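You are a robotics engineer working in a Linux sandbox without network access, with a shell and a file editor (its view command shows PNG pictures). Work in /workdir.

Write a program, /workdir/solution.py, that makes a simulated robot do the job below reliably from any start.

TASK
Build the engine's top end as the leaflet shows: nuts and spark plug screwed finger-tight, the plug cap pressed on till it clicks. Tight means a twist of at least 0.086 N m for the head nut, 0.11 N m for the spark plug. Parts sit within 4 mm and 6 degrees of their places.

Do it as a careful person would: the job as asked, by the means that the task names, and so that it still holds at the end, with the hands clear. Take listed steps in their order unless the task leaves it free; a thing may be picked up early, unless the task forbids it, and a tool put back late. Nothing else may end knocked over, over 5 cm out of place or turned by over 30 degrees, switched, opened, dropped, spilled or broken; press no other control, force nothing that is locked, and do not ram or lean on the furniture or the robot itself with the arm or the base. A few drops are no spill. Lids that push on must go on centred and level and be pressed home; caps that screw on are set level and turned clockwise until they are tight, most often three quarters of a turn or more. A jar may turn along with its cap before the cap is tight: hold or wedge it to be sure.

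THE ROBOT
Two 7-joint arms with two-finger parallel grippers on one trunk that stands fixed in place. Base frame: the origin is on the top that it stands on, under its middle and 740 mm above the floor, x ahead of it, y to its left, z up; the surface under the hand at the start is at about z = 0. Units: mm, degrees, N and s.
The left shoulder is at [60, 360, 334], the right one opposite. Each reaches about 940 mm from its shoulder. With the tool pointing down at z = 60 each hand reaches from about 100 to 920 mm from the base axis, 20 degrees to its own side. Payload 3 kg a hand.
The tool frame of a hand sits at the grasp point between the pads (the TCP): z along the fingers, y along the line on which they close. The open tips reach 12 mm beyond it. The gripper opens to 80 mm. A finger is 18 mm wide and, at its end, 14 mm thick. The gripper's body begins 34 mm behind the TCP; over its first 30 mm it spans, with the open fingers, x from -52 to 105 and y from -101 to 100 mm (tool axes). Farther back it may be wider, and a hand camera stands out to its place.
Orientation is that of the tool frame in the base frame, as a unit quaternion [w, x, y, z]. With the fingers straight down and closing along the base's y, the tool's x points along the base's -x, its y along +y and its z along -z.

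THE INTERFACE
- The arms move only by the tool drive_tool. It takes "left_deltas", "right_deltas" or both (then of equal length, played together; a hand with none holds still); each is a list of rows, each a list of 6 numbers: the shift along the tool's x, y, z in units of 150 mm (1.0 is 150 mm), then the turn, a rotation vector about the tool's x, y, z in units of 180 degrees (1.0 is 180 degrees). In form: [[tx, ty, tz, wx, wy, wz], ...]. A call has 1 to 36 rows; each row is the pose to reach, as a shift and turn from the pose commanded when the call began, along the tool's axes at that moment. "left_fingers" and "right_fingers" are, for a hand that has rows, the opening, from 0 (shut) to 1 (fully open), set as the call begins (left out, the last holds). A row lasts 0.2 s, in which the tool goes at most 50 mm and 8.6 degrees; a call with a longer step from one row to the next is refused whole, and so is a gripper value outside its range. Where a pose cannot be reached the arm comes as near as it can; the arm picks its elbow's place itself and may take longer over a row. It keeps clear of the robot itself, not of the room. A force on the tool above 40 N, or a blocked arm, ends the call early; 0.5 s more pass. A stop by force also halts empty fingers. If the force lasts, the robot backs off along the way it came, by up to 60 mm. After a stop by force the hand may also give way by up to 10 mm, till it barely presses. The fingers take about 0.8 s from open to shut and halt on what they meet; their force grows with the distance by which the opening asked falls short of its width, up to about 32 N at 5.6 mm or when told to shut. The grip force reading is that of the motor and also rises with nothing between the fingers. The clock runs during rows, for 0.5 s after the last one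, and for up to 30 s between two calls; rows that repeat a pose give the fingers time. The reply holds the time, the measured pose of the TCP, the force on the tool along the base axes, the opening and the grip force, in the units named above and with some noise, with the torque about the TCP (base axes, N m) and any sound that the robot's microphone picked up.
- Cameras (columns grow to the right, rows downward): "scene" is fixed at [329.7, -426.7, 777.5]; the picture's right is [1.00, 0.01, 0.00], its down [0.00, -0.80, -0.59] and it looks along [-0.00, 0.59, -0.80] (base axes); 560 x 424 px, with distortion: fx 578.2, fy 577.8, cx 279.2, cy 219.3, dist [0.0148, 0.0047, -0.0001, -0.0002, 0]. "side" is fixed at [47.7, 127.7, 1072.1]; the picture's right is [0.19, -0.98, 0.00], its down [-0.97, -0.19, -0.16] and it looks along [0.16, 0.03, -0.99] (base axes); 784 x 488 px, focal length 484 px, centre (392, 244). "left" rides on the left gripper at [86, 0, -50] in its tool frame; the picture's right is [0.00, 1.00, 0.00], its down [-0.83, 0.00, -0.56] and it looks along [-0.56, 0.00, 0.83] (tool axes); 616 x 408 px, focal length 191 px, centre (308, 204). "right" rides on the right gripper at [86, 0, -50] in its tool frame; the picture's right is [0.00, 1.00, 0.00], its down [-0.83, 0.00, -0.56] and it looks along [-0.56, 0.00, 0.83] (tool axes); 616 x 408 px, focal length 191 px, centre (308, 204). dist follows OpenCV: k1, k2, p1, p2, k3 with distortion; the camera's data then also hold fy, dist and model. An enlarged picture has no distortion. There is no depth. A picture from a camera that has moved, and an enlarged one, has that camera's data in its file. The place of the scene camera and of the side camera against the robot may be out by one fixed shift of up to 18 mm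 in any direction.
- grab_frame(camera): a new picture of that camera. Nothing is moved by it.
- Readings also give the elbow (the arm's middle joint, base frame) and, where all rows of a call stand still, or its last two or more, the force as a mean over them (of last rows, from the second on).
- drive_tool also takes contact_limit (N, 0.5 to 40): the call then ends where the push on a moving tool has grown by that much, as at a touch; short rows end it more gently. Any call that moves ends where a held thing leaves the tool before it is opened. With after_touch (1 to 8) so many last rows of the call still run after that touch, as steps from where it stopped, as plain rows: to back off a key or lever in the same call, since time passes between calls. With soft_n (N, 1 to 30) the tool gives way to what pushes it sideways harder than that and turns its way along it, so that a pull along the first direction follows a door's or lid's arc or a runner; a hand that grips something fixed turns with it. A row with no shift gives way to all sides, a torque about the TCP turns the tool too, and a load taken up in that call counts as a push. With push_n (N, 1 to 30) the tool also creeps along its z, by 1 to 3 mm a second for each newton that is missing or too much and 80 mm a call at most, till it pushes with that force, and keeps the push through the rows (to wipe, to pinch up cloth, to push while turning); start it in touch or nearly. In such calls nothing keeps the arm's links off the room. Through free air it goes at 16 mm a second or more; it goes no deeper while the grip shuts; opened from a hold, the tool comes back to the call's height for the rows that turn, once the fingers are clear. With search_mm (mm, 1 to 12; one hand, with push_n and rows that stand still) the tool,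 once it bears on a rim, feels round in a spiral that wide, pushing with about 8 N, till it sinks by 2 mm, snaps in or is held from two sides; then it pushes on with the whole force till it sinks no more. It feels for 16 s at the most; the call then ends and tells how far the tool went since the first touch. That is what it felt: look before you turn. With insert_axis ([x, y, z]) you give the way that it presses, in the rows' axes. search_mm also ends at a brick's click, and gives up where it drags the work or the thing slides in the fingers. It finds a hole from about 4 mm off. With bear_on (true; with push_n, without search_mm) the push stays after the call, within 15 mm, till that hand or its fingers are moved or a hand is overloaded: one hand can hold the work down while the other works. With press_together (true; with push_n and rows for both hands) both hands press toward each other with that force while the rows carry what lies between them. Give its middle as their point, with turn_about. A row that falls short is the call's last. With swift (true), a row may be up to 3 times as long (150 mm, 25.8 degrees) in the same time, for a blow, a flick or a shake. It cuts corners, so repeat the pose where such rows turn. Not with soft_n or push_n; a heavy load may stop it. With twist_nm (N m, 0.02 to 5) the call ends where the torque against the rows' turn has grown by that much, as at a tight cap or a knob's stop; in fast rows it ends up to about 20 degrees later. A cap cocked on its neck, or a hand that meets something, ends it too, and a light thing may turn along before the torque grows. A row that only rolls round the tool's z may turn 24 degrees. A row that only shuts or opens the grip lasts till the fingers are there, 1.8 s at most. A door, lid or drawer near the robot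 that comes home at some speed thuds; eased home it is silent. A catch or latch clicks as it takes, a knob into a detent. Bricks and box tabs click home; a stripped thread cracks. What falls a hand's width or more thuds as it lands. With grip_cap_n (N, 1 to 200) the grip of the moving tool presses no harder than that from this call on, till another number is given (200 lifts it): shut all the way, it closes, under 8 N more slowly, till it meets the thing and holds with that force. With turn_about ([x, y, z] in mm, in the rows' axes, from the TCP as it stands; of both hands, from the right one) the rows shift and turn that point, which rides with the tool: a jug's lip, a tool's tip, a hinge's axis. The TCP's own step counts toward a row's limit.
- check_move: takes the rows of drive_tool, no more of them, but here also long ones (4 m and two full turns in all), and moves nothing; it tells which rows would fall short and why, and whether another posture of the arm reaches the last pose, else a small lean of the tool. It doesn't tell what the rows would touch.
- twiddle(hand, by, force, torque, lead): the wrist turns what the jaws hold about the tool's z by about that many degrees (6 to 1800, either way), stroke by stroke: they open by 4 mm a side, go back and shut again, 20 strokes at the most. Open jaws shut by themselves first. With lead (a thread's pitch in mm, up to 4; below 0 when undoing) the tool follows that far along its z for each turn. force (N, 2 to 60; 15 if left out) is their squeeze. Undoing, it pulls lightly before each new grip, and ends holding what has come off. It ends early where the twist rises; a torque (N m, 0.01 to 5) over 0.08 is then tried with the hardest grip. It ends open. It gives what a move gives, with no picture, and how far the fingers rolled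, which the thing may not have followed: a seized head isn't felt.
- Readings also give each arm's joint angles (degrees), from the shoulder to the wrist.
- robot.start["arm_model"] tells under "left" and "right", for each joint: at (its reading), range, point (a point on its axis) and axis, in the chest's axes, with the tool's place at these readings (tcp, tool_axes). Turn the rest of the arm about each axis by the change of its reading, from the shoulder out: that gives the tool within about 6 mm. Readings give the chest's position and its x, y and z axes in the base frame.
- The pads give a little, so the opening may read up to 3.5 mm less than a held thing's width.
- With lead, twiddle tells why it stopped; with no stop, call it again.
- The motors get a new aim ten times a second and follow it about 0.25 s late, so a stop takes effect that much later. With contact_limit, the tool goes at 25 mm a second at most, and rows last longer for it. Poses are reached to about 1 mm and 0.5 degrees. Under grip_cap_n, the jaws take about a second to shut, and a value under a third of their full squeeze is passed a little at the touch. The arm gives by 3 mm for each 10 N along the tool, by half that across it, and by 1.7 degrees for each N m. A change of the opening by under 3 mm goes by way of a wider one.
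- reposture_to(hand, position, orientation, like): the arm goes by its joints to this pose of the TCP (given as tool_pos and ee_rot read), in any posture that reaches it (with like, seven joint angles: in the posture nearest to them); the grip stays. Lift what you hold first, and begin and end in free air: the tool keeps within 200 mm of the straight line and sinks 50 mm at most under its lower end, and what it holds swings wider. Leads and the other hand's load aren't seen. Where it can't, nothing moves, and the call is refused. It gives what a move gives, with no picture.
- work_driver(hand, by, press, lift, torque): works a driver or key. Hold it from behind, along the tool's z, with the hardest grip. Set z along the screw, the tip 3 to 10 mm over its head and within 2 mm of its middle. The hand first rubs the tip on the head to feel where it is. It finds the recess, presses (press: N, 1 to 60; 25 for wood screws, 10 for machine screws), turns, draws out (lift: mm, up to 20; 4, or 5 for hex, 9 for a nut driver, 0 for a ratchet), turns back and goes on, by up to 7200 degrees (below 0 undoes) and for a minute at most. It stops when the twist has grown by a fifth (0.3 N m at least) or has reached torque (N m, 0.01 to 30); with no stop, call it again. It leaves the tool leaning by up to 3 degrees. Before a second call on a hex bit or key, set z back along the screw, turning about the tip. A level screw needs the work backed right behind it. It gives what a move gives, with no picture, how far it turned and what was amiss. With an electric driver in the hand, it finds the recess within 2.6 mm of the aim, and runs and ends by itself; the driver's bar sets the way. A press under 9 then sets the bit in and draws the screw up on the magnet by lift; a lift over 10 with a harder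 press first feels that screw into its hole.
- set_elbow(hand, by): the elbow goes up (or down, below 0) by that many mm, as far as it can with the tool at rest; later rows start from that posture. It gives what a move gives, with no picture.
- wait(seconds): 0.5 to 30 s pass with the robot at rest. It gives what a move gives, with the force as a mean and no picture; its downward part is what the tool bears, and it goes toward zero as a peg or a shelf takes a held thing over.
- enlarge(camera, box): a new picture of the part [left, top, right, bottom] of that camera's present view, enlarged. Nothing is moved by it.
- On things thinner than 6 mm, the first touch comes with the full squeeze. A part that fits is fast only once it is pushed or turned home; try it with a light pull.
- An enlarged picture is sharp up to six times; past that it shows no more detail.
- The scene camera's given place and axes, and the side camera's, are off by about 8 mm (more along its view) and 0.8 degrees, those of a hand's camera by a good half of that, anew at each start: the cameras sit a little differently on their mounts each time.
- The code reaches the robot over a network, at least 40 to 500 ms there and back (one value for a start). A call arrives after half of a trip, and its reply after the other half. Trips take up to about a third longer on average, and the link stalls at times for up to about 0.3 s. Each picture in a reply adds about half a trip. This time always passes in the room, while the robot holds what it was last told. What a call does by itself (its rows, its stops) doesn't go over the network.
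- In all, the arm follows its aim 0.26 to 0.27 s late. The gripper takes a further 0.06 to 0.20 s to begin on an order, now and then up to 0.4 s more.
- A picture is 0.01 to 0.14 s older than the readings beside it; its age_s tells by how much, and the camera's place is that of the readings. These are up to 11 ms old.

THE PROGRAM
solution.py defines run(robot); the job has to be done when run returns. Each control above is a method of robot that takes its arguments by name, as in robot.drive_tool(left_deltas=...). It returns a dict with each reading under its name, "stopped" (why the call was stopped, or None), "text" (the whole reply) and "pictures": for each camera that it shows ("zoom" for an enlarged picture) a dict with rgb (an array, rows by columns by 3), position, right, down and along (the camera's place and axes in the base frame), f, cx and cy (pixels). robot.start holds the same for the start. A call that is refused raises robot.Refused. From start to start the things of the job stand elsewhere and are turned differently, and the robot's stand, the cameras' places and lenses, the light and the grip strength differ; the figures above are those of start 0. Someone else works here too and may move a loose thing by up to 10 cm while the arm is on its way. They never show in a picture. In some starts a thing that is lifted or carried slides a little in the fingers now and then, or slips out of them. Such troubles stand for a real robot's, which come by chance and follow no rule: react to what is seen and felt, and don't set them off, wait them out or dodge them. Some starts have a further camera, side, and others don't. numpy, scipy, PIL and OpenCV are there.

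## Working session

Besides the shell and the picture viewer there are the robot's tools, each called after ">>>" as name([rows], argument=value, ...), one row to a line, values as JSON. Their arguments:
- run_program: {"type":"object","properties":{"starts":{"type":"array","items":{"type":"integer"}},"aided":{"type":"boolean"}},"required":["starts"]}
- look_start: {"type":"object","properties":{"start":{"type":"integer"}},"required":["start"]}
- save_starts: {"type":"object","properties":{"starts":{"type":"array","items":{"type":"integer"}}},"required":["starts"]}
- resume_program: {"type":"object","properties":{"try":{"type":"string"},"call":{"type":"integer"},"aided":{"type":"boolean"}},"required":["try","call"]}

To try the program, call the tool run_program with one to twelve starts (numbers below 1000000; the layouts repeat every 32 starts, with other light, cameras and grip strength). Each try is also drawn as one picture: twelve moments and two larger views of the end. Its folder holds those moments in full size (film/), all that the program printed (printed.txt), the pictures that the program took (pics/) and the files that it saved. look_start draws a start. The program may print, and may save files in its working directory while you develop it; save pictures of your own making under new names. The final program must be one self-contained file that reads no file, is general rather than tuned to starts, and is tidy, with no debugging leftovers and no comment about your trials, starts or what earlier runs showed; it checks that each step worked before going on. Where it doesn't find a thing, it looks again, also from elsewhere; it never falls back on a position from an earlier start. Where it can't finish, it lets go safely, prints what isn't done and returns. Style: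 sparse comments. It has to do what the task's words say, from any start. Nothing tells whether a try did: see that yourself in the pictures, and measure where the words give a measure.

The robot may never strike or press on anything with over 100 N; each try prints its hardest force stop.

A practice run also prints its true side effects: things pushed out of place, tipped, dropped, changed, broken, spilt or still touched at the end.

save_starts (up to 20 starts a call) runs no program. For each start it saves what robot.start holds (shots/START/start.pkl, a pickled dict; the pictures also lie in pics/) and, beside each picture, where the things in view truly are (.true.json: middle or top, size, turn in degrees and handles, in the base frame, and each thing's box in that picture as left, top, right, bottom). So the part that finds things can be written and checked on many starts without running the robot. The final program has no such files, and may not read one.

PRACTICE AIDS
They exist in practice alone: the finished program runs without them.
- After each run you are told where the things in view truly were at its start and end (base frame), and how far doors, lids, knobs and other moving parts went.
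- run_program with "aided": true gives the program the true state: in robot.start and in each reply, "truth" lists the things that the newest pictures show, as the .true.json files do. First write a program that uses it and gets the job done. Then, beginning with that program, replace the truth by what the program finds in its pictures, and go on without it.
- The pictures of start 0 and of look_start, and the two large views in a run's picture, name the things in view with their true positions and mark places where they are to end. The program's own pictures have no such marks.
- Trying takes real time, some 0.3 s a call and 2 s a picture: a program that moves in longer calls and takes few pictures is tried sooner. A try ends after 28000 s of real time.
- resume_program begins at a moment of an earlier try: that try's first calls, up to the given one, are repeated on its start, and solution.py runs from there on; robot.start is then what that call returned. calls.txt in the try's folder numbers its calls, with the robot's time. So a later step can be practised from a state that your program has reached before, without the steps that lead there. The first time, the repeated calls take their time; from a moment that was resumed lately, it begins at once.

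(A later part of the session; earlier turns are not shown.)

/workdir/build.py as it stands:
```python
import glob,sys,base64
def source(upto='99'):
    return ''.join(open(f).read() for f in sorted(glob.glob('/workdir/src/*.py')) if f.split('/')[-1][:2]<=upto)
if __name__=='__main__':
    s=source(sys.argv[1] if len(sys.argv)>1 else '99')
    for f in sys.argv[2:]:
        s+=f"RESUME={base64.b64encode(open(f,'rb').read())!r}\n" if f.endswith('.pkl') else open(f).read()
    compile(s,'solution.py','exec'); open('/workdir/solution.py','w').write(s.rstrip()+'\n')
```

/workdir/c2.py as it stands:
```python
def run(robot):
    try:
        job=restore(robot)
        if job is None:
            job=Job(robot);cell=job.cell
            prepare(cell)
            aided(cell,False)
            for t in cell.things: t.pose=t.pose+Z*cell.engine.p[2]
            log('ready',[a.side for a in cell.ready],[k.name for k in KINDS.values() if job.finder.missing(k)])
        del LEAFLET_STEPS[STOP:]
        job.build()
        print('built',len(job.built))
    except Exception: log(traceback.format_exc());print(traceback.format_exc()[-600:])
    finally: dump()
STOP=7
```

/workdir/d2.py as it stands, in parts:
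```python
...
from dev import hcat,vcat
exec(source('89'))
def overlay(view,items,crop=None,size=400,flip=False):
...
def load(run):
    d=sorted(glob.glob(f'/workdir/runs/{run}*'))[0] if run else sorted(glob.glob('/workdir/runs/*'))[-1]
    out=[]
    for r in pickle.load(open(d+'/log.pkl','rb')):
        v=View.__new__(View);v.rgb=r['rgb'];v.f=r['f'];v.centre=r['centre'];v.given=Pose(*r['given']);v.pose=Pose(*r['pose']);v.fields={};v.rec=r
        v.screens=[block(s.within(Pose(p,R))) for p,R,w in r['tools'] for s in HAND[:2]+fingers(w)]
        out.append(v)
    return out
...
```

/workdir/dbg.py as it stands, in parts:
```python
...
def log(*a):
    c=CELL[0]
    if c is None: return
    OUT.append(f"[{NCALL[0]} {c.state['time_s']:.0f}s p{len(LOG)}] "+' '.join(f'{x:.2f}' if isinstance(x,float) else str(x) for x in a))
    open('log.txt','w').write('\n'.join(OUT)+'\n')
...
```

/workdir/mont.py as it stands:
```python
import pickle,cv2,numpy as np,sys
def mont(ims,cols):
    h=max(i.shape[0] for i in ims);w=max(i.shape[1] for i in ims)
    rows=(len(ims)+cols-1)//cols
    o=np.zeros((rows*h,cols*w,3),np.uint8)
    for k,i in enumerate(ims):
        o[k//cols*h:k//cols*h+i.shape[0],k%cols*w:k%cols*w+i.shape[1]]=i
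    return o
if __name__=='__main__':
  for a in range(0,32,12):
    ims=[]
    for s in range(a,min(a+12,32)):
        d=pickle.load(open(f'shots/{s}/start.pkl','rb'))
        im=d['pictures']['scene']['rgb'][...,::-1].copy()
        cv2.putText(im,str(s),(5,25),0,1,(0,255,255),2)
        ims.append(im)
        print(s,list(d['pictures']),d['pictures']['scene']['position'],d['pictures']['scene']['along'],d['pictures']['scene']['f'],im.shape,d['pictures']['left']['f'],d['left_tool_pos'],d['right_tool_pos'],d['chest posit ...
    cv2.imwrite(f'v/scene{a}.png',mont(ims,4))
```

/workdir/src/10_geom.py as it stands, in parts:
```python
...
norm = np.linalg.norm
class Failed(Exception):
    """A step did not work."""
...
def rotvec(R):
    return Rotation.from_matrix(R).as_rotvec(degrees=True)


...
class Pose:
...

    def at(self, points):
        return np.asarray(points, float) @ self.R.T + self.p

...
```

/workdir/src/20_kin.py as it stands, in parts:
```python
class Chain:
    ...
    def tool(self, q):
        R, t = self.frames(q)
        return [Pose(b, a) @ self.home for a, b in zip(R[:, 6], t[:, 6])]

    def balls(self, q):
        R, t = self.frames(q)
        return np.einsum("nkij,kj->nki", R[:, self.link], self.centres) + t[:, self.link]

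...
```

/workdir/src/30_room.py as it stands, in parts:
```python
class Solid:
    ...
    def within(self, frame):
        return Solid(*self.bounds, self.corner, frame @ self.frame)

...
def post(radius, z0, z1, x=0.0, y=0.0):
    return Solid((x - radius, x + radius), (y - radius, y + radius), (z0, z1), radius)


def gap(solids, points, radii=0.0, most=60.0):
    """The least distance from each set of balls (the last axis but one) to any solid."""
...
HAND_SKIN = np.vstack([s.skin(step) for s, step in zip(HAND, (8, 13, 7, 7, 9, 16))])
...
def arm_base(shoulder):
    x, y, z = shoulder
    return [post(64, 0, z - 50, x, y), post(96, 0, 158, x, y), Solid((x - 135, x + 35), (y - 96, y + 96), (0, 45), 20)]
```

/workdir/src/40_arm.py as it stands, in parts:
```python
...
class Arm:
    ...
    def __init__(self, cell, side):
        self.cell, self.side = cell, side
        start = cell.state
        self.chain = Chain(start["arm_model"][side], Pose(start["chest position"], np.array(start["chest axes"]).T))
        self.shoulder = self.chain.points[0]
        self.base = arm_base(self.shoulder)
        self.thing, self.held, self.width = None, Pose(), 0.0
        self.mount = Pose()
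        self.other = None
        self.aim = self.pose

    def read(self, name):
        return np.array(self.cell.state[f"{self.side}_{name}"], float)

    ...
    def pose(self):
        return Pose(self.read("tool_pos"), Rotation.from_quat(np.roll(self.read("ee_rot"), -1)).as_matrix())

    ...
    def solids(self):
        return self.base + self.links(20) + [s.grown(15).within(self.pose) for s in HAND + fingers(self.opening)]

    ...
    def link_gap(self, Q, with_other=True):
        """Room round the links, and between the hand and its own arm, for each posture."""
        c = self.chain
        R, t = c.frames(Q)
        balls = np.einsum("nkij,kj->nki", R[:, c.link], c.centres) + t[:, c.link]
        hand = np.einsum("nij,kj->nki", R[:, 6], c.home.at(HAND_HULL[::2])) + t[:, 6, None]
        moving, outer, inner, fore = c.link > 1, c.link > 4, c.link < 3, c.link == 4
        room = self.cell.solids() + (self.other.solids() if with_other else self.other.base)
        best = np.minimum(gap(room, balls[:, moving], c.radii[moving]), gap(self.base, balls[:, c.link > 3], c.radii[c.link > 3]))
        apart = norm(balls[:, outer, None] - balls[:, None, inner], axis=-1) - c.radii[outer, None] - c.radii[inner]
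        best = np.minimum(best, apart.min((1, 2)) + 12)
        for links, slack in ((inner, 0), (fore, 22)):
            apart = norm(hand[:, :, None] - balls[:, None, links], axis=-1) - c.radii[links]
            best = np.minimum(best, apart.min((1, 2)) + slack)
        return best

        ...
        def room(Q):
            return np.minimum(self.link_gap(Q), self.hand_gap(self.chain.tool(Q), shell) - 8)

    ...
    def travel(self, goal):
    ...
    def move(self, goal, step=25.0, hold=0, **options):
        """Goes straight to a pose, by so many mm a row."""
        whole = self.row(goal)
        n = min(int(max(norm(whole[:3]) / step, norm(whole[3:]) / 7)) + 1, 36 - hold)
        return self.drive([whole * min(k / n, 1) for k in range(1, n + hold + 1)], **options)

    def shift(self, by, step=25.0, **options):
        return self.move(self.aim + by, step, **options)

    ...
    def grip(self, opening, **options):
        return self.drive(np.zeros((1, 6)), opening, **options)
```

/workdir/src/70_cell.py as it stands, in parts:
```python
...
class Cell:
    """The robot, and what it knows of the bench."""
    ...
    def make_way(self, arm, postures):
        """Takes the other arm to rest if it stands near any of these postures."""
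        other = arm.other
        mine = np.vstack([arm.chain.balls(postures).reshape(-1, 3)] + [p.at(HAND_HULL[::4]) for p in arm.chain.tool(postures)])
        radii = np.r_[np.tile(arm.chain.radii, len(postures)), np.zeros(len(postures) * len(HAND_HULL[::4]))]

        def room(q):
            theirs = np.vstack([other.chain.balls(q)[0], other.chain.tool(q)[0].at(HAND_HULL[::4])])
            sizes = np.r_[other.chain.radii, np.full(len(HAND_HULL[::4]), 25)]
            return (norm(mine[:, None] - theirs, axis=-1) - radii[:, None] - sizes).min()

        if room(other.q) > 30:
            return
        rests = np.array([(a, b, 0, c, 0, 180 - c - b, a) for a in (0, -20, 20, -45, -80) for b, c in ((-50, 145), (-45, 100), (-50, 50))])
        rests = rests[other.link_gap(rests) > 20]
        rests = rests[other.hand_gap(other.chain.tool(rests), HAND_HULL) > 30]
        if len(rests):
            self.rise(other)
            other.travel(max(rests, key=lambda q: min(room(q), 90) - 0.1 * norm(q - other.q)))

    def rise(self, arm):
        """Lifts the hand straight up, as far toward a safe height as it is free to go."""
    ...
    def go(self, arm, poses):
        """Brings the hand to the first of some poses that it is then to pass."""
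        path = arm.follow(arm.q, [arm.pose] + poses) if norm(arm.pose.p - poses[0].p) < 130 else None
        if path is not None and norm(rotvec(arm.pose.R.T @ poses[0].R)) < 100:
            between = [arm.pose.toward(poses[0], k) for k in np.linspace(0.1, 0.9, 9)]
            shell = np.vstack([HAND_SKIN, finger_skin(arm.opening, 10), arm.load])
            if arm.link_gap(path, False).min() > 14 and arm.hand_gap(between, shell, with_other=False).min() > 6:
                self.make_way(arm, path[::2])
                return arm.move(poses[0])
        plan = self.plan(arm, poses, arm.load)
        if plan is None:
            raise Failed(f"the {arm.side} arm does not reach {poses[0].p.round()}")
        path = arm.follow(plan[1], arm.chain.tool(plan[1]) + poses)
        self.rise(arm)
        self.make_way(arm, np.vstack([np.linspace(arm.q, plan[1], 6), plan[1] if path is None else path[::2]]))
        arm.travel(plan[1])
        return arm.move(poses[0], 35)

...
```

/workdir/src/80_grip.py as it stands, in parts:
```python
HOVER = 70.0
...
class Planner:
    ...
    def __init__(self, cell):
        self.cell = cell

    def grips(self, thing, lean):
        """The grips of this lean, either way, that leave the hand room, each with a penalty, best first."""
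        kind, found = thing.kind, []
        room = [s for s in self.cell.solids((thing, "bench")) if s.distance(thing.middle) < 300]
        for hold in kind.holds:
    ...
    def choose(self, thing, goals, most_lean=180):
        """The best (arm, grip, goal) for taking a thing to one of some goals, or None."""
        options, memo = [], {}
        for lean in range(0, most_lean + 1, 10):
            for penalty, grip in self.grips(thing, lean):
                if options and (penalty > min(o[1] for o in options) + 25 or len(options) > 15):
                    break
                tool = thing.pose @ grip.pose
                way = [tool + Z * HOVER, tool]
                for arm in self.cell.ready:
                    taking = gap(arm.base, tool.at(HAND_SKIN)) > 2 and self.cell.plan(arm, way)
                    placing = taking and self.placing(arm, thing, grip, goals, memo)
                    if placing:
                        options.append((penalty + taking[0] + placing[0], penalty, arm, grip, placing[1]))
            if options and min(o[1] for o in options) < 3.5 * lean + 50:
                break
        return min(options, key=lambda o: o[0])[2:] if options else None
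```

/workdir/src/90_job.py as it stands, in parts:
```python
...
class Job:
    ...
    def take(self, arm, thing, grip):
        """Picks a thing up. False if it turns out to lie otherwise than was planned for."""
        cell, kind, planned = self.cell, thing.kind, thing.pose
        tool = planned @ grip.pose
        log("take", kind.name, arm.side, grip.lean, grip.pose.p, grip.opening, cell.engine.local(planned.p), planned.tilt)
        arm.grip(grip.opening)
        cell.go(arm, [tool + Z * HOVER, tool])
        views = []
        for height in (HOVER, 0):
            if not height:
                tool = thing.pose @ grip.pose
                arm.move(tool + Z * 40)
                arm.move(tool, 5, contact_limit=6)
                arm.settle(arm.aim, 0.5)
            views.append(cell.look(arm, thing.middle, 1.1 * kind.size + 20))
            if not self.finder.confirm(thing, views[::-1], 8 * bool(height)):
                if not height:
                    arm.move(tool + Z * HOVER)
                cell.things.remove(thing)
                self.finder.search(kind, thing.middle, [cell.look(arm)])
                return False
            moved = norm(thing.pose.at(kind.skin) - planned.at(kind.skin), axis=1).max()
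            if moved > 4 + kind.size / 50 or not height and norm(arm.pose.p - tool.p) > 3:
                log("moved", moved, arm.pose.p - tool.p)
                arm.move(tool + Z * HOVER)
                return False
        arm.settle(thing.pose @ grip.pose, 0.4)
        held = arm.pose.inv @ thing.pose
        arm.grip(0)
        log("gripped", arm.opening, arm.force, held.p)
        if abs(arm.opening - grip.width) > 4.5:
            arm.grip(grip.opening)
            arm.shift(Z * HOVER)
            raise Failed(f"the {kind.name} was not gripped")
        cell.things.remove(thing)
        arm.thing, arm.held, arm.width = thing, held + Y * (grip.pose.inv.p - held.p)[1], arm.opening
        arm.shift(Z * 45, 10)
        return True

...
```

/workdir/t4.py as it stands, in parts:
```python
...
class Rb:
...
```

>>> run_program(starts=[0,7,12,26,2,3], aided=true)

```text
start 0: the program ran to its end; ended at 79 s after 61 calls; force stops 0; side effects: te reed is still touched; picture: runs/021_start0/film.png
truly, at the start (base frame, mm): hollow dowel middle [92.0, 183.0, 8.0], turned 31.0 degrees; hollow dowel middle [128.0, -33.0, 8.0], turned 69.0 degrees; base gasket middle [245.0, 400.0, 19.0], turned -90.0 degrees; head gasket middle [245.0, 300.0, 19.0], turned -90.0 degrees; cylinder barrel middle [239.0, 516.0, 33.0], turned -159.0 degrees; cylinder head middle [402.0, 352.0, 12.0], turned 76.0 degrees; reed valve middle [167.0, 38.0, 25.0], turned 95.0 degrees; head nut middle [427.0, 130.0, 9.0], turned 156.0 degrees; head nut middle [298.0, -20.0, 9.0], turned -155.0 degrees; head nut middle [207.0, -15.0, 9.0], turned -167.0 degrees; head nut middle [265.0, -132.0, 9.0], turned -38.0 degrees; spark plug middle [402.0, 225.0, 36.0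], turned -83.0 degrees; plug cap middle [284.0, 28.0, 25.0], turned 165.0 degrees; top end leaflet middle [598.0, 147.0, 133.0], turned -88.0 degrees
truly, at the end (base frame, mm): hollow dowel middle [92.0, 183.0, 8.0], turned 31.0 degrees; hollow dowel middle [128.0, -33.0, 8.0], turned 69.0 degrees; base gasket middle [245.0, 400.0, 19.0], turned -90.0 degrees; head gasket middle [245.0, 300.0, 19.0], turned -90.0 degrees; cylinder barrel middle [239.0, 516.0, 33.0], turned -159.0 degrees; cylinder head middle [402.0, 352.0, 12.0], turned 76.0 degrees; reed valve middle [322.0, 72.0, 113.0], turned -89.0 degrees; head nut middle [427.0, 130.0, 9.0], turned 156.0 degrees; head nut middle [298.0, -20.0, 9.0], turned -155.0 degrees; head nut middle [207.0, -15.0, 9.0], turned -167.0 degrees; head nut middle [265.0, -132.0, 9.0], turned -38.0 degrees; spark plug middle [402.0, 225.0, 36.0], turned -83.0 degrees; plug cap middle [284.0, 28.0, 25.0], turned 165.0 degrees; top end leaflet middle [598.0, 147.0, 133.0], turned -88.0 degrees; scrap tray middle [325.0, -355.0, 15.0], turned -90.0 degrees
Traceback (most recent call last):
  File "solution.py", line 1654, in run
    job.build()
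    ~~~~~~~~~^^
  File "solution.py", line 1562, in build
    self.mount(seat)
    ~~~~~~~~~~^^^^^^
  File "solution.py", line 1638, in mount
    try: _mount(self,seat)
         ~~~~~~^^^^^^^^^^^
  File "solution.py", line 1537, in mount
    self.insert(arm, seat, own[0] + shift - 8 * Z)
                           ~~~~~~~~~~~~~~~^~~~~~~
TypeError: unsupported operand type(s) for -: 'Pose' and 'float'

start 7: the program ran to its end; ended at 79 s after 55 calls; force stops 0; side effects: te reed is still touched; picture: runs/021_start7/film.png
truly, at the start (base frame, mm): hollow dowel middle [422.0, 177.0, 8.0], turned -104.0 degrees; hollow dowel middle [414.0, 148.0, 8.0], turned 20.0 degrees; base gasket middle [245.0, 400.0, 19.0], turned -90.0 degrees; head gasket middle [245.0, 300.0, 19.0], turned -90.0 degrees; cylinder barrel middle [162.0, 161.0, 33.0], turned 167.0 degrees; cylinder head middle [412.0, 339.0, 12.0], turned 4.0 degrees; reed valve middle [148.0, -117.0, 25.0], turned 0.0 degrees; head nut middle [180.0, 56.0, 9.0], turned 54.0 degrees; head nut middle [128.0, 50.0, 9.0], turned -113.0 degrees; head nut middle [255.0, -9.0, 9.0], turned 33.0 degrees; head nut middle [233.0, -143.0, 9.0], turned -33.0 degrees; spark plug middle [334.0, 13.0, 36.0], turned 68.0 degrees; plug cap middle [174.0, -208.0, 25.0], turned 3.0 degrees; top end leaflet middle [602.0, 138.0, 133.0], turned -89.0 degrees
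truly, at the end (base frame, mm): hollow dowel middle [422.0, 177.0, 8.0], turned -104.0 degrees; hollow dowel middle [414.0, 148.0, 8.0], turned 20.0 degrees; base gasket middle [245.0, 400.0, 19.0], turned -90.0 degrees; head gasket middle [245.0, 300.0, 19.0], turned -90.0 degrees; cylinder barrel middle [162.0, 161.0, 33.0], turned 167.0 degrees; cylinder head middle [412.0, 339.0, 12.0], turned 4.0 degrees; reed valve middle [321.0, 68.0, 111.0], turned 90.0 degrees; head nut middle [180.0, 56.0, 9.0], turned 54.0 degrees; head nut middle [128.0, 50.0, 9.0], turned -113.0 degrees; head nut middle [255.0, -9.0, 9.0], turned 33.0 degrees; head nut middle [233.0, -143.0, 9.0], turned -33.0 degrees; spark plug middle [334.0, 13.0, 36.0], turned 68.0 degrees; plug cap middle [174.0, -208.0, 25.0], turned 3.0 degrees; top end leaflet middle [602.0, 138.0, 133.0], turned -89.0 degrees; scrap tray middle [325.0, -355.0, 15.0], turned -90.0 degrees
Traceback (most recent call last):
  File "solution.py", line 1654, in run
    job.build()
    ~~~~~~~~~^^
  File "solution.py", line 1562, in build
    self.mount(seat)
    ~~~~~~~~~~^^^^^^
  File "solution.py", line 1638, in mount
    try: _mount(self,seat)
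         ~~~~~~^^^^^^^^^^^
  File "solution.py", line 1537, in mount
    self.insert(arm, seat, own[0] + shift - 8 * Z)
                           ~~~~~~~~~~~~~~~^~~~~~~
TypeError: unsupported operand type(s) for -: 'Pose' and 'float'

start 12: the program ran to its end; ended at 79 s after 54 calls; force stops 0; side effects: te reed is still touched; picture: runs/021_start12/film.png
truly, at the start (base frame, mm): hollow dowel middle [252.0, -76.0, 8.0], turned -24.0 degrees; hollow dowel middle [439.0, -205.0, 8.0], turned 25.0 degrees; base gasket middle [245.0, 400.0, 19.0], turned -90.0 degrees; head gasket middle [245.0, 300.0, 19.0], turned -90.0 degrees; cylinder barrel middle [407.0, 289.0, 33.0], turned -179.0 degrees; cylinder head middle [419.0, 479.0, 12.0], turned 141.0 degrees; reed valve middle [199.0, -29.0, 25.0], turned -58.0 degrees; head nut middle [369.0, 26.0, 9.0], turned -115.0 degrees; head nut middle [328.0, -73.0, 9.0], turned -157.0 degrees; head nut middle [413.0, 64.0, 9.0], turned -148.0 degrees; head nut middle [189.0, -94.0, 9.0], turned 36.0 degrees; spark plug middle [203.0, 87.0, 36.0], turned -166.0 degrees; plug cap middle [443.0, 105.0, 25.0], turned 136.0 degrees; top end leaflet middle [601.0, 126.0, 133.0], turned -98.0 degrees
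truly, at the end (base frame, mm): hollow dowel middle [252.0, -76.0, 8.0], turned -24.0 degrees; hollow dowel middle [439.0, -205.0, 8.0], turned 25.0 degrees; base gasket middle [245.0, 400.0, 19.0], turned -90.0 degrees; head gasket middle [245.0, 300.0, 19.0], turned -90.0 degrees; cylinder barrel middle [407.0, 289.0, 33.0], turned -179.0 degrees; cylinder head middle [419.0, 479.0, 12.0], turned 141.0 degrees; reed valve middle [320.0, 70.0, 112.0], turned -90.0 degrees; head nut middle [369.0, 26.0, 9.0], turned -115.0 degrees; head nut middle [328.0, -73.0, 9.0], turned -157.0 degrees; head nut middle [413.0, 64.0, 9.0], turned -148.0 degrees; head nut middle [189.0, -94.0, 9.0], turned 36.0 degrees; spark plug middle [203.0, 87.0, 36.0], turned -166.0 degrees; plug cap middle [443.0, 105.0, 25.0], turned 136.0 degrees; top end leaflet middle [601.0, 126.0, 133.0], turned -98.0 degrees; scrap tray middle [325.0, -355.0, 15.0], turned -90.0 degrees
Traceback (most recent call last):
  File "solution.py", line 1654, in run
    job.build()
    ~~~~~~~~~^^
  File "solution.py", line 1562, in build
    self.mount(seat)
    ~~~~~~~~~~^^^^^^
  File "solution.py", line 1638, in mount
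    try: _mount(self,seat)
         ~~~~~~^^^^^^^^^^^
  File "solution.py", line 1537, in mount
    self.insert(arm, seat, own[0] + shift - 8 * Z)
                           ~~~~~~~~~~~~~~~^~~~~~~
TypeError: unsupported operand type(s) for -: 'Pose' and 'float'

start 26: the program ran to its end; ended at 78 s after 58 calls; force stops 0; side effects: te reed is still touched; picture: runs/021_start26/film.png
truly, at the start (base frame, mm): hollow dowel middle [173.0, 226.0, 8.0], turned 127.0 degrees; hollow dowel middle [236.0, -177.0, 8.0], turned -12.0 degrees; base gasket middle [245.0, 400.0, 19.0], turned -90.0 degrees; head gasket middle [245.0, 300.0, 19.0], turned -90.0 degrees; cylinder barrel middle [365.0, 316.0, 33.0], turned -90.0 degrees; cylinder head middle [366.0, 458.0, 12.0], turned 90.0 degrees; reed valve middle [471.0, 164.0, 25.0], turned 177.0 degrees; head nut middle [315.0, -21.0, 9.0], turned 124.0 degrees; head nut middle [184.0, -43.0, 9.0], turned -13.0 degrees; head nut middle [284.0, -232.0, 9.0], turned 130.0 degrees; head nut middle [298.0, -157.0, 9.0], turned -93.0 degrees; spark plug middle [284.0, -94.0, 36.0], turned 36.0 degrees; plug cap middle [136.0, 69.0, 25.0], turned -23.0 degrees; top end leaflet middle [623.0, 181.0, 133.0], turned -89.0 degrees
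truly, at the end (base frame, mm): hollow dowel middle [236.0, -177.0, 8.0], turned -12.0 degrees; base gasket middle [245.0, 400.0, 19.0], turned -90.0 degrees; head gasket middle [245.0, 300.0, 19.0], turned -90.0 degrees; cylinder barrel middle [365.0, 316.0, 33.0], turned -90.0 degrees; cylinder head middle [366.0, 458.0, 12.0], turned 90.0 degrees; reed valve middle [322.0, 69.0, 113.0], turned -90.0 degrees; head nut middle [315.0, -21.0, 9.0], turned 124.0 degrees; head nut middle [184.0, -43.0, 9.0], turned -13.0 degrees; head nut middle [284.0, -232.0, 9.0], turned 130.0 degrees; head nut middle [298.0, -157.0, 9.0], turned -93.0 degrees; spark plug middle [284.0, -94.0, 36.0], turned 36.0 degrees; plug cap middle [136.0, 69.0, 25.0], turned -23.0 degrees; top end leaflet middle [623.0, 181.0, 133.0], turned -89.0 degrees; scrap tray middle [325.0, -355.0, 15.0], turned -90.0 degrees
Traceback (most recent call last):
  File "solution.py", line 1654, in run
    job.build()
    ~~~~~~~~~^^
  File "solution.py", line 1562, in build
    self.mount(seat)
    ~~~~~~~~~~^^^^^^
  File "solution.py", line 1638, in mount
    try: _mount(self,seat)
         ~~~~~~^^^^^^^^^^^
  File "solution.py", line 1537, in mount
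    self.insert(arm, seat, own[0] + shift - 8 * Z)
                           ~~~~~~~~~~~~~~~^~~~~~~
TypeError: unsupported operand type(s) for -: 'Pose' and 'float'

start 2: the program ran to its end; ended at 287 s after 312 calls; force stops 0; side effects: none; picture: runs/021_start2/film.png
truly, at the start (base frame, mm): hollow dowel middle [209.0, 142.0, 8.0], turned -69.0 degrees; hollow dowel middle [420.0, 93.0, 8.0], turned 122.0 degrees; base gasket middle [245.0, 400.0, 19.0], turned -90.0 degrees; head gasket middle [245.0, 300.0, 19.0], turned -90.0 degrees; cylinder barrel middle [392.0, 305.0, 33.0], turned -74.0 degrees; cylinder head middle [358.0, 444.0, 12.0], turned -25.0 degrees; reed valve middle [77.0, -189.0, 25.0], turned -17.0 degrees; head nut middle [225.0, 26.0, 9.0], turned -32.0 degrees; head nut middle [192.0, -198.0, 9.0], turned 111.0 degrees; head nut middle [236.0, -231.0, 9.0], turned 16.0 degrees; head nut middle [162.0, 53.0, 9.0], turned 130.0 degrees; spark plug middle [338.0, -67.0, 36.0], turned -43.0 degrees; plug cap middle [425.0, 39.0, 25.0], turned -132.0 degrees; top end leaflet middle [592.0, 76.0, 133.0], turned -96.0 degrees
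truly, at the end (base frame, mm): hollow dowel middle [209.0, 142.0, 8.0], turned -69.0 degrees; hollow dowel middle [420.0, 93.0, 8.0], turned 122.0 degrees; base gasket middle [245.0, 400.0, 19.0], turned -90.0 degrees; head gasket middle [245.0, 300.0, 19.0], turned -90.0 degrees; cylinder barrel middle [392.0, 305.0, 33.0], turned -74.0 degrees; cylinder head middle [358.0, 444.0, 12.0], turned -25.0 degrees; reed valve middle [77.0, -189.0, 25.0], turned -17.0 degrees; head nut middle [225.0, 26.0, 9.0], turned -32.0 degrees; head nut middle [192.0, -198.0, 9.0], turned 111.0 degrees; head nut middle [236.0, -231.0, 9.0], turned 16.0 degrees; head nut middle [162.0, 53.0, 9.0], turned 130.0 degrees; spark plug middle [338.0, -67.0, 36.0], turned -43.0 degrees; plug cap middle [425.0, 39.0, 25.0], turned -132.0 degrees; new spring middle [385.0, -630.0, 59.0], turned -90.0 degrees; scrap tray middle [325.0, -355.0, 15.0], turned -90.0 degrees; damper leaflet middle [584.0, -515.0, 133.0], turned -90.0 degrees
the reed valve could not be picked up
the reed valve could not be picked up
the reed valve could not be picked up
built 0

start 3: the program ran to its end; ended at 81 s after 62 calls; force stops 0; side effects: te reed is still touched; picture: runs/021_start3/film.png
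truly, at the start (base frame, mm): hollow dowel middle [228.0, 193.0, 8.0], turned 112.0 degrees; hollow dowel middle [62.0, 80.0, 8.0], turned 19.0 degrees; base gasket middle [245.0, 400.0, 19.0], turned -90.0 degrees; head gasket middle [245.0, 300.0, 19.0], turned -90.0 degrees; cylinder barrel middle [417.0, 170.0, 33.0], turned -107.0 degrees; cylinder head middle [440.0, 321.0, 12.0], turned 165.0 degrees; reed valve middle [438.0, -74.0, 25.0], turned -18.0 degrees; head nut middle [144.0, 198.0, 9.0], turned 160.0 degrees; head nut middle [211.0, -185.0, 9.0], turned -62.0 degrees; head nut middle [426.0, 22.0, 9.0], turned -79.0 degrees; head nut middle [140.0, 51.0, 9.0], turned 107.0 degrees; spark plug middle [393.0, -209.0, 36.0], turned -65.0 degrees; plug cap middle [316.0, -58.0, 25.0], turned 145.0 degrees; top end leaflet middle [622.0, 59.0, 133.0], turned -88.0 degrees
truly, at the end (base frame, mm): hollow dowel middle [228.0, 193.0, 8.0], turned 112.0 degrees; hollow dowel middle [62.0, 80.0, 8.0], turned 19.0 degrees; base gasket middle [245.0, 400.0, 19.0], turned -90.0 degrees; head gasket middle [245.0, 300.0, 19.0], turned -90.0 degrees; cylinder barrel middle [417.0, 170.0, 33.0], turned -107.0 degrees; cylinder head middle [440.0, 321.0, 12.0], turned 165.0 degrees; reed valve middle [320.0, 66.0, 110.0], turned -92.0 degrees; head nut middle [144.0, 198.0, 9.0], turned 160.0 degrees; head nut middle [211.0, -185.0, 9.0], turned -62.0 degrees; head nut middle [426.0, 22.0, 9.0], turned -79.0 degrees; head nut middle [140.0, 51.0, 9.0], turned 107.0 degrees; spark plug middle [393.0, -209.0, 36.0], turned -65.0 degrees; plug cap middle [316.0, -58.0, 25.0], turned 145.0 degrees; top end leaflet middle [622.0, 59.0, 133.0], turned -88.0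 degrees; scrap tray middle [325.0, -355.0, 15.0], turned -90.0 degrees
Traceback (most recent call last):
  File "solution.py", line 1654, in run
    job.build()
    ~~~~~~~~~^^
  File "solution.py", line 1562, in build
    self.mount(seat)
    ~~~~~~~~~~^^^^^^
  File "solution.py", line 1638, in mount
    try: _mount(self,seat)
         ~~~~~~^^^^^^^^^^^
  File "solution.py", line 1537, in mount
    self.insert(arm, seat, own[0] + shift - 8 * Z)
                           ~~~~~~~~~~~~~~~^~~~~~~
TypeError: unsupported operand type(s) for -: 'Pose' and 'float'
```

```bash
cd /workdir; for s in 0 3 7; do cut -c1-220 runs/021_start$s/log.txt | grep -v "^ \|Trace\|TypeErr"; done; head -30 runs/021_start2/log.txt | cut -c1-260
```

```text
[36 46s p10] ready ['left', 'right'] []
[36 46s p10] checkpoint 0
[36 46s p10] ===== reed valve real 44 cpu 7
[36 46s p10] take reed valve right 0 [ 0.  0. 47.] 39 [-152.81 -116.69    0.  ] 0.00
[41 55s p11] confirm reed valve [1.01 1.01] [-0.17  0.42 -0.11]
[48 62s p12] confirm reed valve [1.01] [-0.01  0.08  0.3 ]
[55 68s p12] gripped 23.90 [ 0.5  0.  -0.5] [-0.02 -0.62 46.74]
[61 79s p13] in hand [-1.38 -0.16 -0.94 -0.11 -0.68 -0.66] 1.24 23.90
[61 79s p13] host [ 0.22 -0.23 -0.15] 0.61 [0. 0. 0.]
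[61 79s p13] truth [(' valve', 2.0, -83.0, 114.0, -89.0, 0)]

[35 47s p10] ready ['left', 'right'] []
[35 47s p10] checkpoint 0
[35 47s p10] ===== reed valve real 45 cpu 8
[35 47s p10] take reed valve right 0 [ 0.  0. 47.] 39 [ 118.23 -228.98    0.  ] 0.00
[40 56s p11] confirm reed valve [0.96 0.96] [-0.49 -0.45  0.03]
[48 64s p12] confirm reed valve [0.92] [0.07 0.08 0.28]
[55 71s p12] gripped 22.90 [0.1 0.1 0.4] [-0.41 -0.33 46.78]
[62 81s p13] in hand [ 0.44  0.46 -0.72  0.22 -0.83  1.64] 1.22 22.90
[62 81s p13] host [0.09 0.18 0.16] 0.67 [0. 0. 0.]
[62 81s p13] truth [(' valve', -0.0, -89.0, 111.0, -92.0, 0)]

[32 42s p10] ready ['left', 'right'] []
[32 42s p10] checkpoint 0
[32 42s p10] ===== reed valve real 42 cpu 7
[32 42s p10] take reed valve right 0 [ 0.  0. 47.] 39 [-171.35 -272.68    0.  ] 0.00
[39 57s p11] confirm reed valve [0.87 0.87] [ 0.59 -0.    0.19]
[43 61s p12] confirm reed valve [0.89] [-0.04 -0.04  0.27]
[45 64s p12] gripped 23.90 [ 0.6  0.3 -0.3] [ 0.38 -0.21 46.36]
[48 66s p12] REFUSED reposture_to was refused: it found no way there; nothing moved {'position': array([209.55, 121.57, 237.04]), 'like': array([ 117.52,    2.68,  -55.92,  135.17, -123.95,   -9.7 , -121.24])} right [(ar
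[50 70s p12] REFUSED reposture_to was refused: it found no way there; nothing moved {'position': array([338.3 , 222.97, 464.14]), 'like': array([ 108.85,   -3.74,  -49.64,  119.14,  -86.6 ,    6.2 , -100.18])} right [(ar
[55 79s p13] in hand [ 1.39  0.07 -0.75  0.39 -0.45  0.17] 1.16 23.90
[55 79s p13] host [-0.    0.38  0.34] 0.69 [0. 0. 0.]
[55 79s p13] truth [(' valve', 1.0, -87.0, 112.0, 90.0, 0)]

[33 42s p10] ready ['left', 'right'] []
[33 42s p10] checkpoint 0
[33 42s p10] ===== reed valve real 43 cpu 8
[33 42s p10] take reed valve left 0 [ 0.  0. 47.] 39 [-242.62 -343.81    0.  ] 0.00
[40 56s p10] REFUSED reposture_to was refused: it found no way there; nothing moved {'position': array([  77.03, -188.99,  300.  ]), 'like': array([ 44.3 ,   2.96,  44.4 , 120.87,  -2.46,  57.05,  33.  ])} left [(array([ 44.6, -20.6,  33.4, 120.2,   6.2,  69.9
[41 59s p10] NOTE drive_tool None ['left hand out of reach, approached as far as the arm can: row 8 (row 8: the arm would meet the other arm; short by 15.0 mm and 1.0 degrees)']
[42 60s p10] NOTE drive_tool None ['left hand out of reach, approached as far as the arm can: row 1 (row 1: the arm would meet the other arm; short by 30.0 mm and 0.0 degrees)']
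[43 60s p11] confirm reed valve [1. 1.] [ 0.33 -0.63 -0.13]
[44 61s p11] NOTE drive_tool None ['left hand out of reach, approached as far as the arm can: row 1 (row 1: the arm would meet the other arm; short by 23.0 mm and 0.0 degrees)']
[45 62s p11] NOTE drive_tool None ['left hand out of reach, approached as far as the arm can: row 1 (row 1: the arm would meet the other arm; short by 9.0 mm and 0.0 degrees)']
[47 62s p12] confirm reed valve [1.14] [-0.03 -0.08 -0.28]
[47 62s p12] moved 0.96 [ 33.37  18.93 315.41]
[48 64s p12] NOTE drive_tool None ['left hand out of reach, approached as far as the arm can: row 1 (row 1: the arm would meet the other arm; short by 25.0 mm and 0.0 degrees)']
[48 64s p12] take reed valve left 0 [-0.  0. 47.] 39 [-242.31 -344.52   -0.41] 0.01
[57 79s p12] REFUSED reposture_to was refused: it found no way there; nothing moved {'position': array([  77.32, -189.71,  255.  ]), 'like': array([ 57.58,   6.37,  31.1 , 123.73,  -4.23,  50.9 ,  44.  ])} left [(array([ 78.8, -24. ,   8.2, 131.9, -28.2,  49.3
[58 80s p12] NOTE drive_tool None ['left hand out of reach, approached as far as the arm can: row 6 (row 6: the arm would meet the other arm; short by 13.0 mm and 2.0 degrees)']
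[59 81s p12] NOTE drive_tool None ['left hand out of reach, approached as far as the arm can: row 1 (row 1: the arm would meet the other arm; short by 32.0 mm and 3.0 degrees)']
[60 81s p13] confirm reed valve [1.02 1.02] [ 0.42  0.1  -0.16]
[61 82s p13] NOTE drive_tool None ['left hand out of reach, approached as far as the arm can: row 1 (row 1: the arm would meet the other arm; short by 24.0 mm and 2.0 degrees)']
[62 83s p13] NOTE drive_tool None ['left hand out of reach, approached as far as the arm can: row 1 (row 1: the arm would meet the other arm; short by 9.0 mm and 1.0 degrees)']
[64 84s p14] confirm reed valve [1.17] [ 0.04 -0.12 -0.32]
[64 84s p14] moved 0.71 [ 35.48  17.62 325.75]
[65 85s p14] NOTE drive_tool None ['left hand out of reach, approached as far as the arm can: row 1 (row 1: the arm would meet the other arm; short by 25.0 mm and 2.0 degrees)']
[65 85s p14] take reed valve left 0 [ 0.  0. 47.] 39 [-241.86 -344.53   -0.89] 0.02
[68 89s p14] REFUSED reposture_to was refused: it found no way there; nothing moved {'position': array([409.96, -85.65, 490.65]), 'like': array([ 58.92,  -9.17,  -2.95, 110.96, -16.11,  62.77,  48.7 ])} left [(array([ 79.3, -10.1,   8.9, 128. , -19.8,  50.8,  
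[69 90s p14] NOTE drive_tool None ['left hand out of reach, approached as far as the arm can: row 1 (row 1: the arm would meet the other arm; short by 27.0 mm and 3.0 degrees)']
[70 90s p14] REFUSED reposture_to was refused: it found no way there; nothing moved {'position': array([216.85, -73.32, 236.11]), 'like': array([ 71.39,   4.54,   1.97, 125.4 ,  -8.96,  72.1 ,  36.81])} left [(array([ 79.3, -10.1,   8.9, 128. , -19.8,  50.8,  
[71 91s p14] NOTE drive_tool None ['left hand out of reach, approached as far as the arm can: row 1 (row 1: the arm would meet the other arm; short by 17.0 mm and 3.0 degrees)']
[73 92s p14] REFUSED reposture_to was refused: it found no way there; nothing moved {'position': array([  77.78, -189.73,  300.  ]), 'like': array([ 55.58,   2.68,  32.89, 120.7 ,  -1.73,  57.08,  32.  ])} left [(array([ 82.1,  -9.6,  -1.7, 131.9,  -4.4,  81.3
[74 95s p14] NOTE drive_tool None ['left hand out of reach, approached as far as the arm can: row 8 (row 8: the arm would meet the other arm; short by 4.0 mm and 1.0 degrees)']
```

```bash
cd /workdir && sed -i "s/^exec(source('89'))/def log(*a): pass\ndef note(*a): pass\nexec(source('99'))/" d2.py && cat > t5.py <<'E'
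from t4 import *
cell=Cell(Rb(2));L,R=cell.arms
V=load('021_start2')
for i,v in enumerate(V[10:40]):
    ql,qr=v.rec['q']
    A=L.chain.balls(ql)[0];B=R.chain.balls(qr)[0]
    D=norm(A[:,None]-B,axis=-1)-L.chain.radii[:,None]-R.chain.radii
    a,b=np.unravel_index(D.argmin(),D.shape)
    H=L.chain.tool(ql)[0].at(HAND_SKIN);E=norm(H[:,None]-B,axis=-1)-R.chain.radii;h,b2=np.unravel_index(E.argmin(),E.shape)
    print(i+10,ql.round(),qr.round(),L.chain.tool(ql)[0].p.round(),'links',D.min().round(),a,b,'hand',E.min().round(),HAND_SKIN[h].round(),b2)
print(list(zip(range(99),L.chain.link,L.chain.radii)))
E
OMP_NUM_THREADS=1 python3 t5.py | cut -c1-250; grep REFUSED runs/021_start7/log.txt
```

```text
10 [ 44.  -7.  40. 120.   1.  62.  26.] [-20. -50.  -0. 145.   0.  85. -20.] [ 111. -171.  362.] links 73.0 15 8 hand 30.0 [-22. -94. -34.] 2
11 [ 44.  -7.  40. 120.   1.  62.  26.] [-20. -50.  -0. 145.   0.  85. -20.] [ 111. -171.  362.] links 73.0 15 8 hand 30.0 [-22. -94. -34.] 2
12 [ 79. -10.   9. 128. -20.  51.  51.] [-20. -50.  -0. 145.   0.  85. -20.] [ 112. -172.  373.] links 65.0 18 8 hand 29.0 [ -22. -102.  -34.] 2
13 [ 79. -10.   9. 128. -20.  51.  51.] [-20. -50.  -0. 145.   0.  85. -20.] [ 112. -172.  373.] links 65.0 18 8 hand 29.0 [ -22. -102.  -34.] 2
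14 [ 84.  -2.   2. 125.  -3.  66.  34.] [-20. -50.  -0. 145.   0.  85. -20.] [ 106. -133.  295.] links 55.0 20 2 hand 17.0 [ -32. -102.  -65.] 2
15 [ 84.  -2.   2. 125.  -3.  66.  34.] [-20. -50.  -0. 145.   0.  85. -20.] [ 106. -133.  295.] links 55.0 20 2 hand 17.0 [ -32. -102.  -65.] 2
16 [ 84.  -2.   2. 125.  -3.  66.  34.] [-20. -50.  -0. 145.   0.  85. -20.] [ 106. -133.  295.] links 55.0 20 2 hand 17.0 [ -32. -102.  -65.] 2
17 [ 84.  -2.   2. 125.  -3.  66.  34.] [-20. -50.  -0. 145.   0.  85. -20.] [ 106. -133.  294.] links 54.0 20 2 hand 16.0 [ -32. -102.  -65.] 2
18 [ 84.  -2.   2. 125.  -3.  66.  34.] [-20. -50.  -0. 145.   0.  85. -20.] [ 106. -133.  294.] links 54.0 20 2 hand 16.0 [ -32. -102.  -65.] 2
19 [ 84.  -2.   2. 125.  -3.  66.  34.] [-20. -50.  -0. 145.   0.  85. -20.] [ 106. -133.  294.] links 54.0 20 2 hand 16.0 [ -32. -102.  -65.] 2
20 [ 84.  -2.   2. 125.  -3.  66.  34.] [-20. -50.  -0. 145.   0.  85. -20.] [ 106. -133.  294.] links 54.0 20 2 hand 16.0 [ -32. -102.  -65.] 2
21 [ 84.  -2.   2. 125.  -3.  66.  34.] [-20. -50.  -0. 145.   0.  85. -20.] [ 106. -133.  294.] links 54.0 20 2 hand 16.0 [ -32. -102.  -65.] 2
22 [ 84.  -2.   2. 125.  -3.  66.  34.] [-20. -50.  -0. 145.   0.  85. -20.] [ 106. -133.  294.] links 54.0 20 2 hand 16.0 [ -32. -102.  -65.] 2
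23 [ 84.  -2.   2. 125.  -3.  66.  34.] [-20. -50.  -0. 145.   0.  85. -20.] [ 106. -133.  294.] links 54.0 20 2 hand 16.0 [ -32. -102.  -65.] 2
24 [ 84.  -2.   2. 125.  -3.  66.  34.] [-20. -50.  -0. 145.   0.  85. -20.] [ 106. -133.  294.] links 54.0 20 2 hand 16.0 [ -32. -102.  -65.] 2
25 [ 84.  -2.   2. 125.  -3.  66.  34.] [-20. -50.  -0. 145.   0.  85. -20.] [ 106. -133.  294.] links 54.0 20 2 hand 16.0 [ -32. -102.  -65.] 2
26 [ 84.  -2.   2. 125.  -3.  66.  34.] [-20. -50.  -0. 145.   0.  85. -20.] [ 106. -133.  294.] links 54.0 20 2 hand 16.0 [ -32. -102.  -65.] 2
27 [ 84.  -2.   2. 125.  -3.  66.  34.] [-20. -50.  -0. 145.   0.  85. -20.] [ 106. -133.  294.] links 54.0 20 2 hand 16.0 [ -32. -102.  -65.] 2
28 [ 84.  -2.   2. 125.  -3.  66.  34.] [-20. -50.  -0. 145.   0.  85. -20.] [ 106. -133.  294.] links 54.0 20 2 hand 16.0 [ -32. -102.  -65.] 2
29 [ 84.  -2.   2. 125.  -3.  66.  34.] [-20. -50.  -0. 145.   0.  85. -20.] [ 106. -133.  294.] links 54.0 20 2 hand 16.0 [ -32. -102.  -65.] 2
30 [ 84.  -2.   2. 125.  -3.  66.  34.] [-20. -50.  -0. 145.   0.  85. -20.] [ 106. -133.  294.] links 54.0 20 2 hand 16.0 [ -32. -102.  -65.] 2
31 [ 84.  -2.   2. 125.  -3.  66.  34.] [-20. -50.  -0. 145.   0.  85. -20.] [ 106. -133.  294.] links 54.0 20 2 hand 16.0 [ -32. -102.  -65.] 2
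32 [ 84.  -2.   2. 125.  -3.  66.  34.] [-20. -50.  -0. 145.   0.  85. -20.] [ 106. -133.  294.] links 54.0 20 2 hand 16.0 [ -32. -102.  -65.] 2
33 [ 84.  -2.   2. 125.  -3.  66.  34.] [-20. -50.  -0. 145.   0.  85. -20.] [ 106. -133.  294.] links 54.0 20 2 hand 16.0 [ -32. -102.  -65.] 2
34 [ 84.  -2.   2. 125.  -3.  66.  34.] [-20. -50.  -0. 145.   0.  85. -20.] [ 106. -133.  294.] links 54.0 20 2 hand 16.0 [ -32. -102.  -65.] 2
35 [ 84.  -2.   2. 125.  -3.  66.  34.] [-20. -50.  -0. 145.   0.  85. -20.] [ 106. -133.  294.] links 54.0 20 2 hand 16.0 [ -32. -102.  -65.] 2
36 [ 84.  -2.   2. 125.  -3.  66.  34.] [-20. -50.  -0. 145.   0.  85. -20.] [ 106. -133.  294.] links 54.0 20 2 hand 16.0 [ -32. -102.  -65.] 2
37 [ 84.  -2.   2. 125.  -3.  66.  34.] [-20. -50.  -0. 145.   0.  85. -20.] [ 106. -133.  294.] links 54.0 20 2 hand 16.0 [ -32. -102.  -65.] 2
38 [ 84.  -2.   2. 125.  -3.  66.  34.] [-20. -50.  -0. 145.   0.  85. -20.] [ 106. -133.  294.] links 54.0 20 2 hand 16.0 [ -32. -102.  -65.] 2
39 [ 84.  -2.   2. 125.  -3.  66.  34.] [-20. -50.  -0. 145.   0.  85. -20.] [ 106. -133.  294.] links 54.0 20 2 hand 16.0 [ -32. -102.  -65.] 2
[(0, np.int64(1), np.float64(66.0)), (1, np.int64(1), np.float64(66.0)), (2, np.int64(1), np.float64(66.0)), (3, np.int64(2), np.float64(64.0)), (4, np.int64(2), np.float64(64.0)), (5, np.int64(2), np.float64(64.0)), (6, np.int64(3), np.float64(62.0)
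[48 66s p12] REFUSED reposture_to was refused: it found no way there; nothing moved {'position': array([209.55, 121.57, 237.04]), 'like': array([ 117.52,    2.68,  -55.92,  135.17, -123.95,   -9.7 , -121.24])} right [(array([ 19.8, -45. ,   0. , 100. ,   0.1, 125. ,  19.9]), array([238.9, 295.1, 696.8])), (array([ 126.2,    9.1,  -62.2,  151.2, -161.3,  -25.6, -142.3]), array([ 148.7, -117.9,  120.9]))]
[50 70s p12] REFUSED reposture_to was refused: it found no way there; nothing moved {'position': array([338.3 , 222.97, 464.14]), 'like': array([ 108.85,   -3.74,  -49.64,  119.14,  -86.6 ,    6.2 , -100.18])} right [(array([ 19.8, -45. ,   0. , 100. ,   0.1, 124.9,  19.9]), array([238.9, 295. , 696.8])), (array([ 118.9,    2.3,  -57.3,  135.6, -123.5,   -9.5, -121.7]), array([208.8, 120.4, 236.9]))]
```

View /workdir/runs/021_start2/film.png

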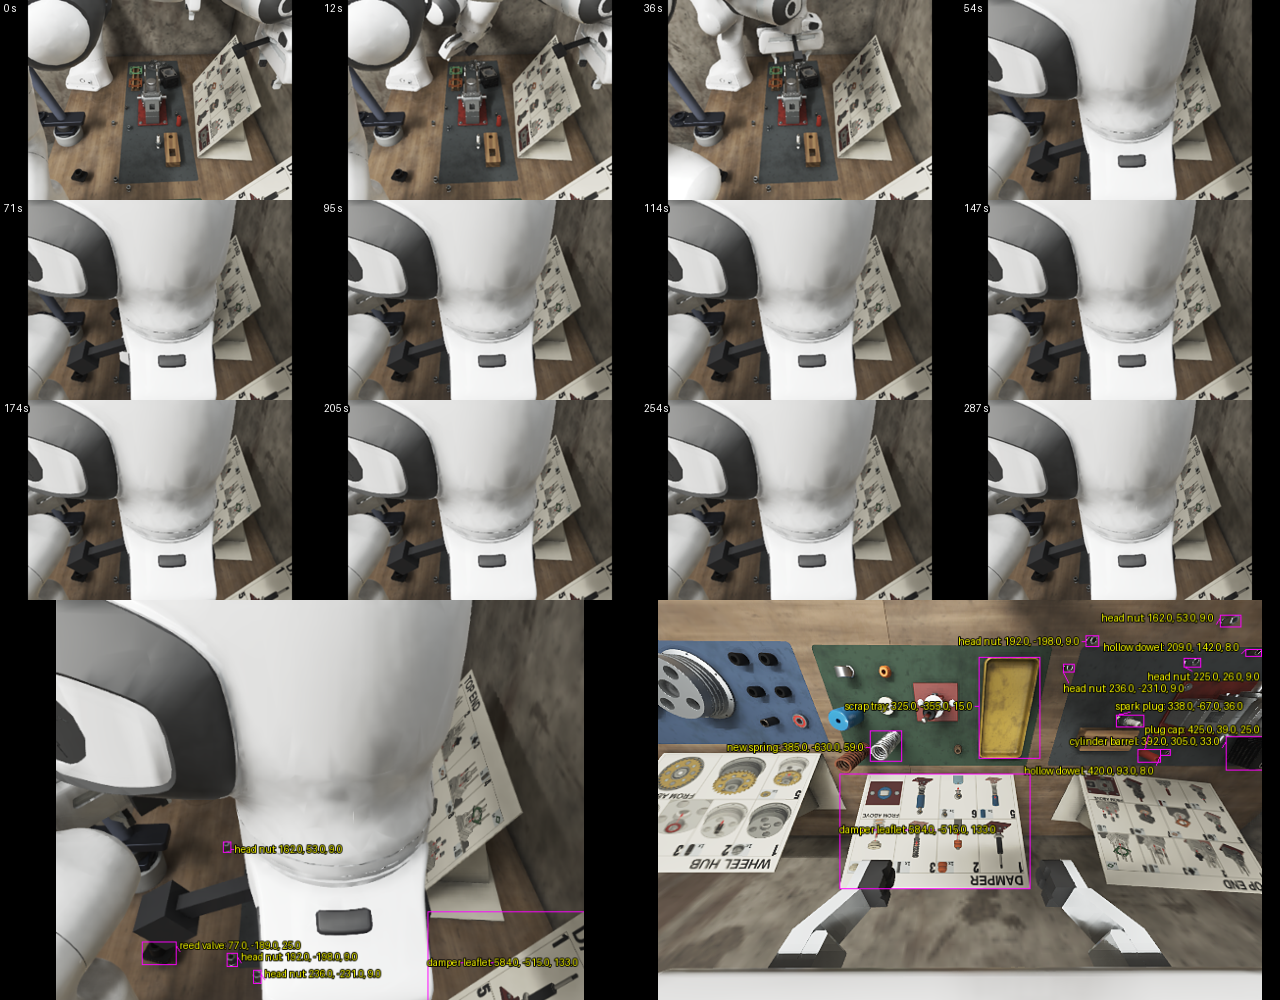

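```bash
cd /workdir && cat > ed.py <<'E'
import sys
def sub(f,*pairs):
    p='/workdir/'+(f if '.' in f else [x for x in __import__('glob').glob('src/*.py',root_dir='/workdir') if f in x][0])
    s=open(p).read()
    for a,b in zip(pairs[::2],pairs[1::2]):
        if s.count(a)!=1: print('!!! count',s.count(a),repr(a[:70]));continue
        s=s.replace(a,b)
    open(p,'w').write(s)
E
python3 - <<'E'
from ed import sub
sub('10_','''    def at(self, points):''','''    def __sub__(self, shift):
        return Pose(self.p - shift, self.R)

    def at(self, points):''')
sub('40_','''        self.base = arm_base(self.shoulder)
''','''        self.base = arm_base(self.shoulder)
        self.core = self.base + [post(92, -95, 330).within(Pose(self.shoulder))]
''','(self.other.solids() if with_other else self.other.base)\n        best','(self.other.solids() if with_other else self.other.core)\n        best',
'(self.other.solids() if with_other else self.other.base)\n        return','(self.other.solids() if with_other else self.other.core)\n        return')
sub('70_','if room(other.q) > 30:','if room(other.q) > 60:',
'for a in (0, -20, 20, -45, -80) for b, c in ((-50, 145), (-45, 100), (-50, 50))])','for a in range(-100, 101, 20) for b, c in ((-50, 145), (-45, 100), (-50, 50), (-10, 110))])',
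'''        if len(rests):
            self.rise(other)
            other.travel(max(rests, key=lambda q: min(room(q), 90) - 0.1 * norm(q - other.q)))
''','''        best = max([other.q, *rests], key=lambda q: min(room(q), 100) - 0.08 * norm(q - other.q))
        if norm(best - other.q) > 3:
            self.rise(other)
            other.travel(best)
''',
'''                return arm.move(poses[0])
''','''                return arm.reach(poses[0])
''','''        return arm.move(poses[0], 35)''','''        arm.reach(poses[0], 35)''')
sub('40_','''    def shift(self''','''    def reach(self, goal, step=25.0):
        self.move(goal, step, hold=1)
        if norm(self.pose.p - goal.p) > 8:
            raise Failed(f"the {self.side} hand fell short of {goal.p.round()}")

    def shift(self''')
sub('80_','''        self.cell = cell
''','''        self.cell = cell
        self.barred = []

    def allowed(self, arm, tool):
        return not any(arm is other and norm(tool.p - pose.p) < 25 and norm(rotvec(tool.R.T @ pose.R)) < 25 for other, pose in self.barred)
''','taking = gap(arm.base','taking = self.allowed(arm, tool) and gap(arm.base')
sub('90_','''        cell.go(arm, [tool + Z * HOVER, tool])
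        views = []
        for height in (HOVER, 0):
            if not height:
                tool = thing.pose @ grip.pose
                arm.move(tool + Z * 40)
''','''        try:
            cell.go(arm, [tool + Z * HOVER, tool])
        except Failed as trouble:
            log(trouble)
            self.planner.barred.append((arm, tool))
            return False
        views = []
        for height in (HOVER, 0):
            if not height:
                tool = thing.pose @ grip.pose
                arm.move(tool + Z * 40)
''','''            if moved > 4 + kind.size / 50 or not height and norm(arm.pose.p - tool.p) > 3:
                log("moved", moved, arm.pose.p - tool.p)
''','''            blocked = not height and norm(arm.pose.p - tool.p) > 3
            if blocked or moved > 4 + kind.size / 50:
                log("moved", moved, arm.pose.p - tool.p)
                self.planner.barred += [(arm, tool)] * int(blocked)
''','''        held = arm.pose.inv @ thing.pose
        arm.grip(0)
        log("gripped", arm.opening, arm.force, held.p)
''','''        log("before", (arm.pose.inv @ thing.pose).p)
        arm.grip(0)
        held = arm.pose.inv @ thing.pose
        log("gripped", arm.opening, arm.force, held.p)
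''')
sub('c2.py',"print(traceback.format_exc()[-600:])","print(traceback.format_exc()[-150:])")
E
python3 build.py 99 dbg.py c2.py && python3 -c "import solution"
```

```text
(no output)
```

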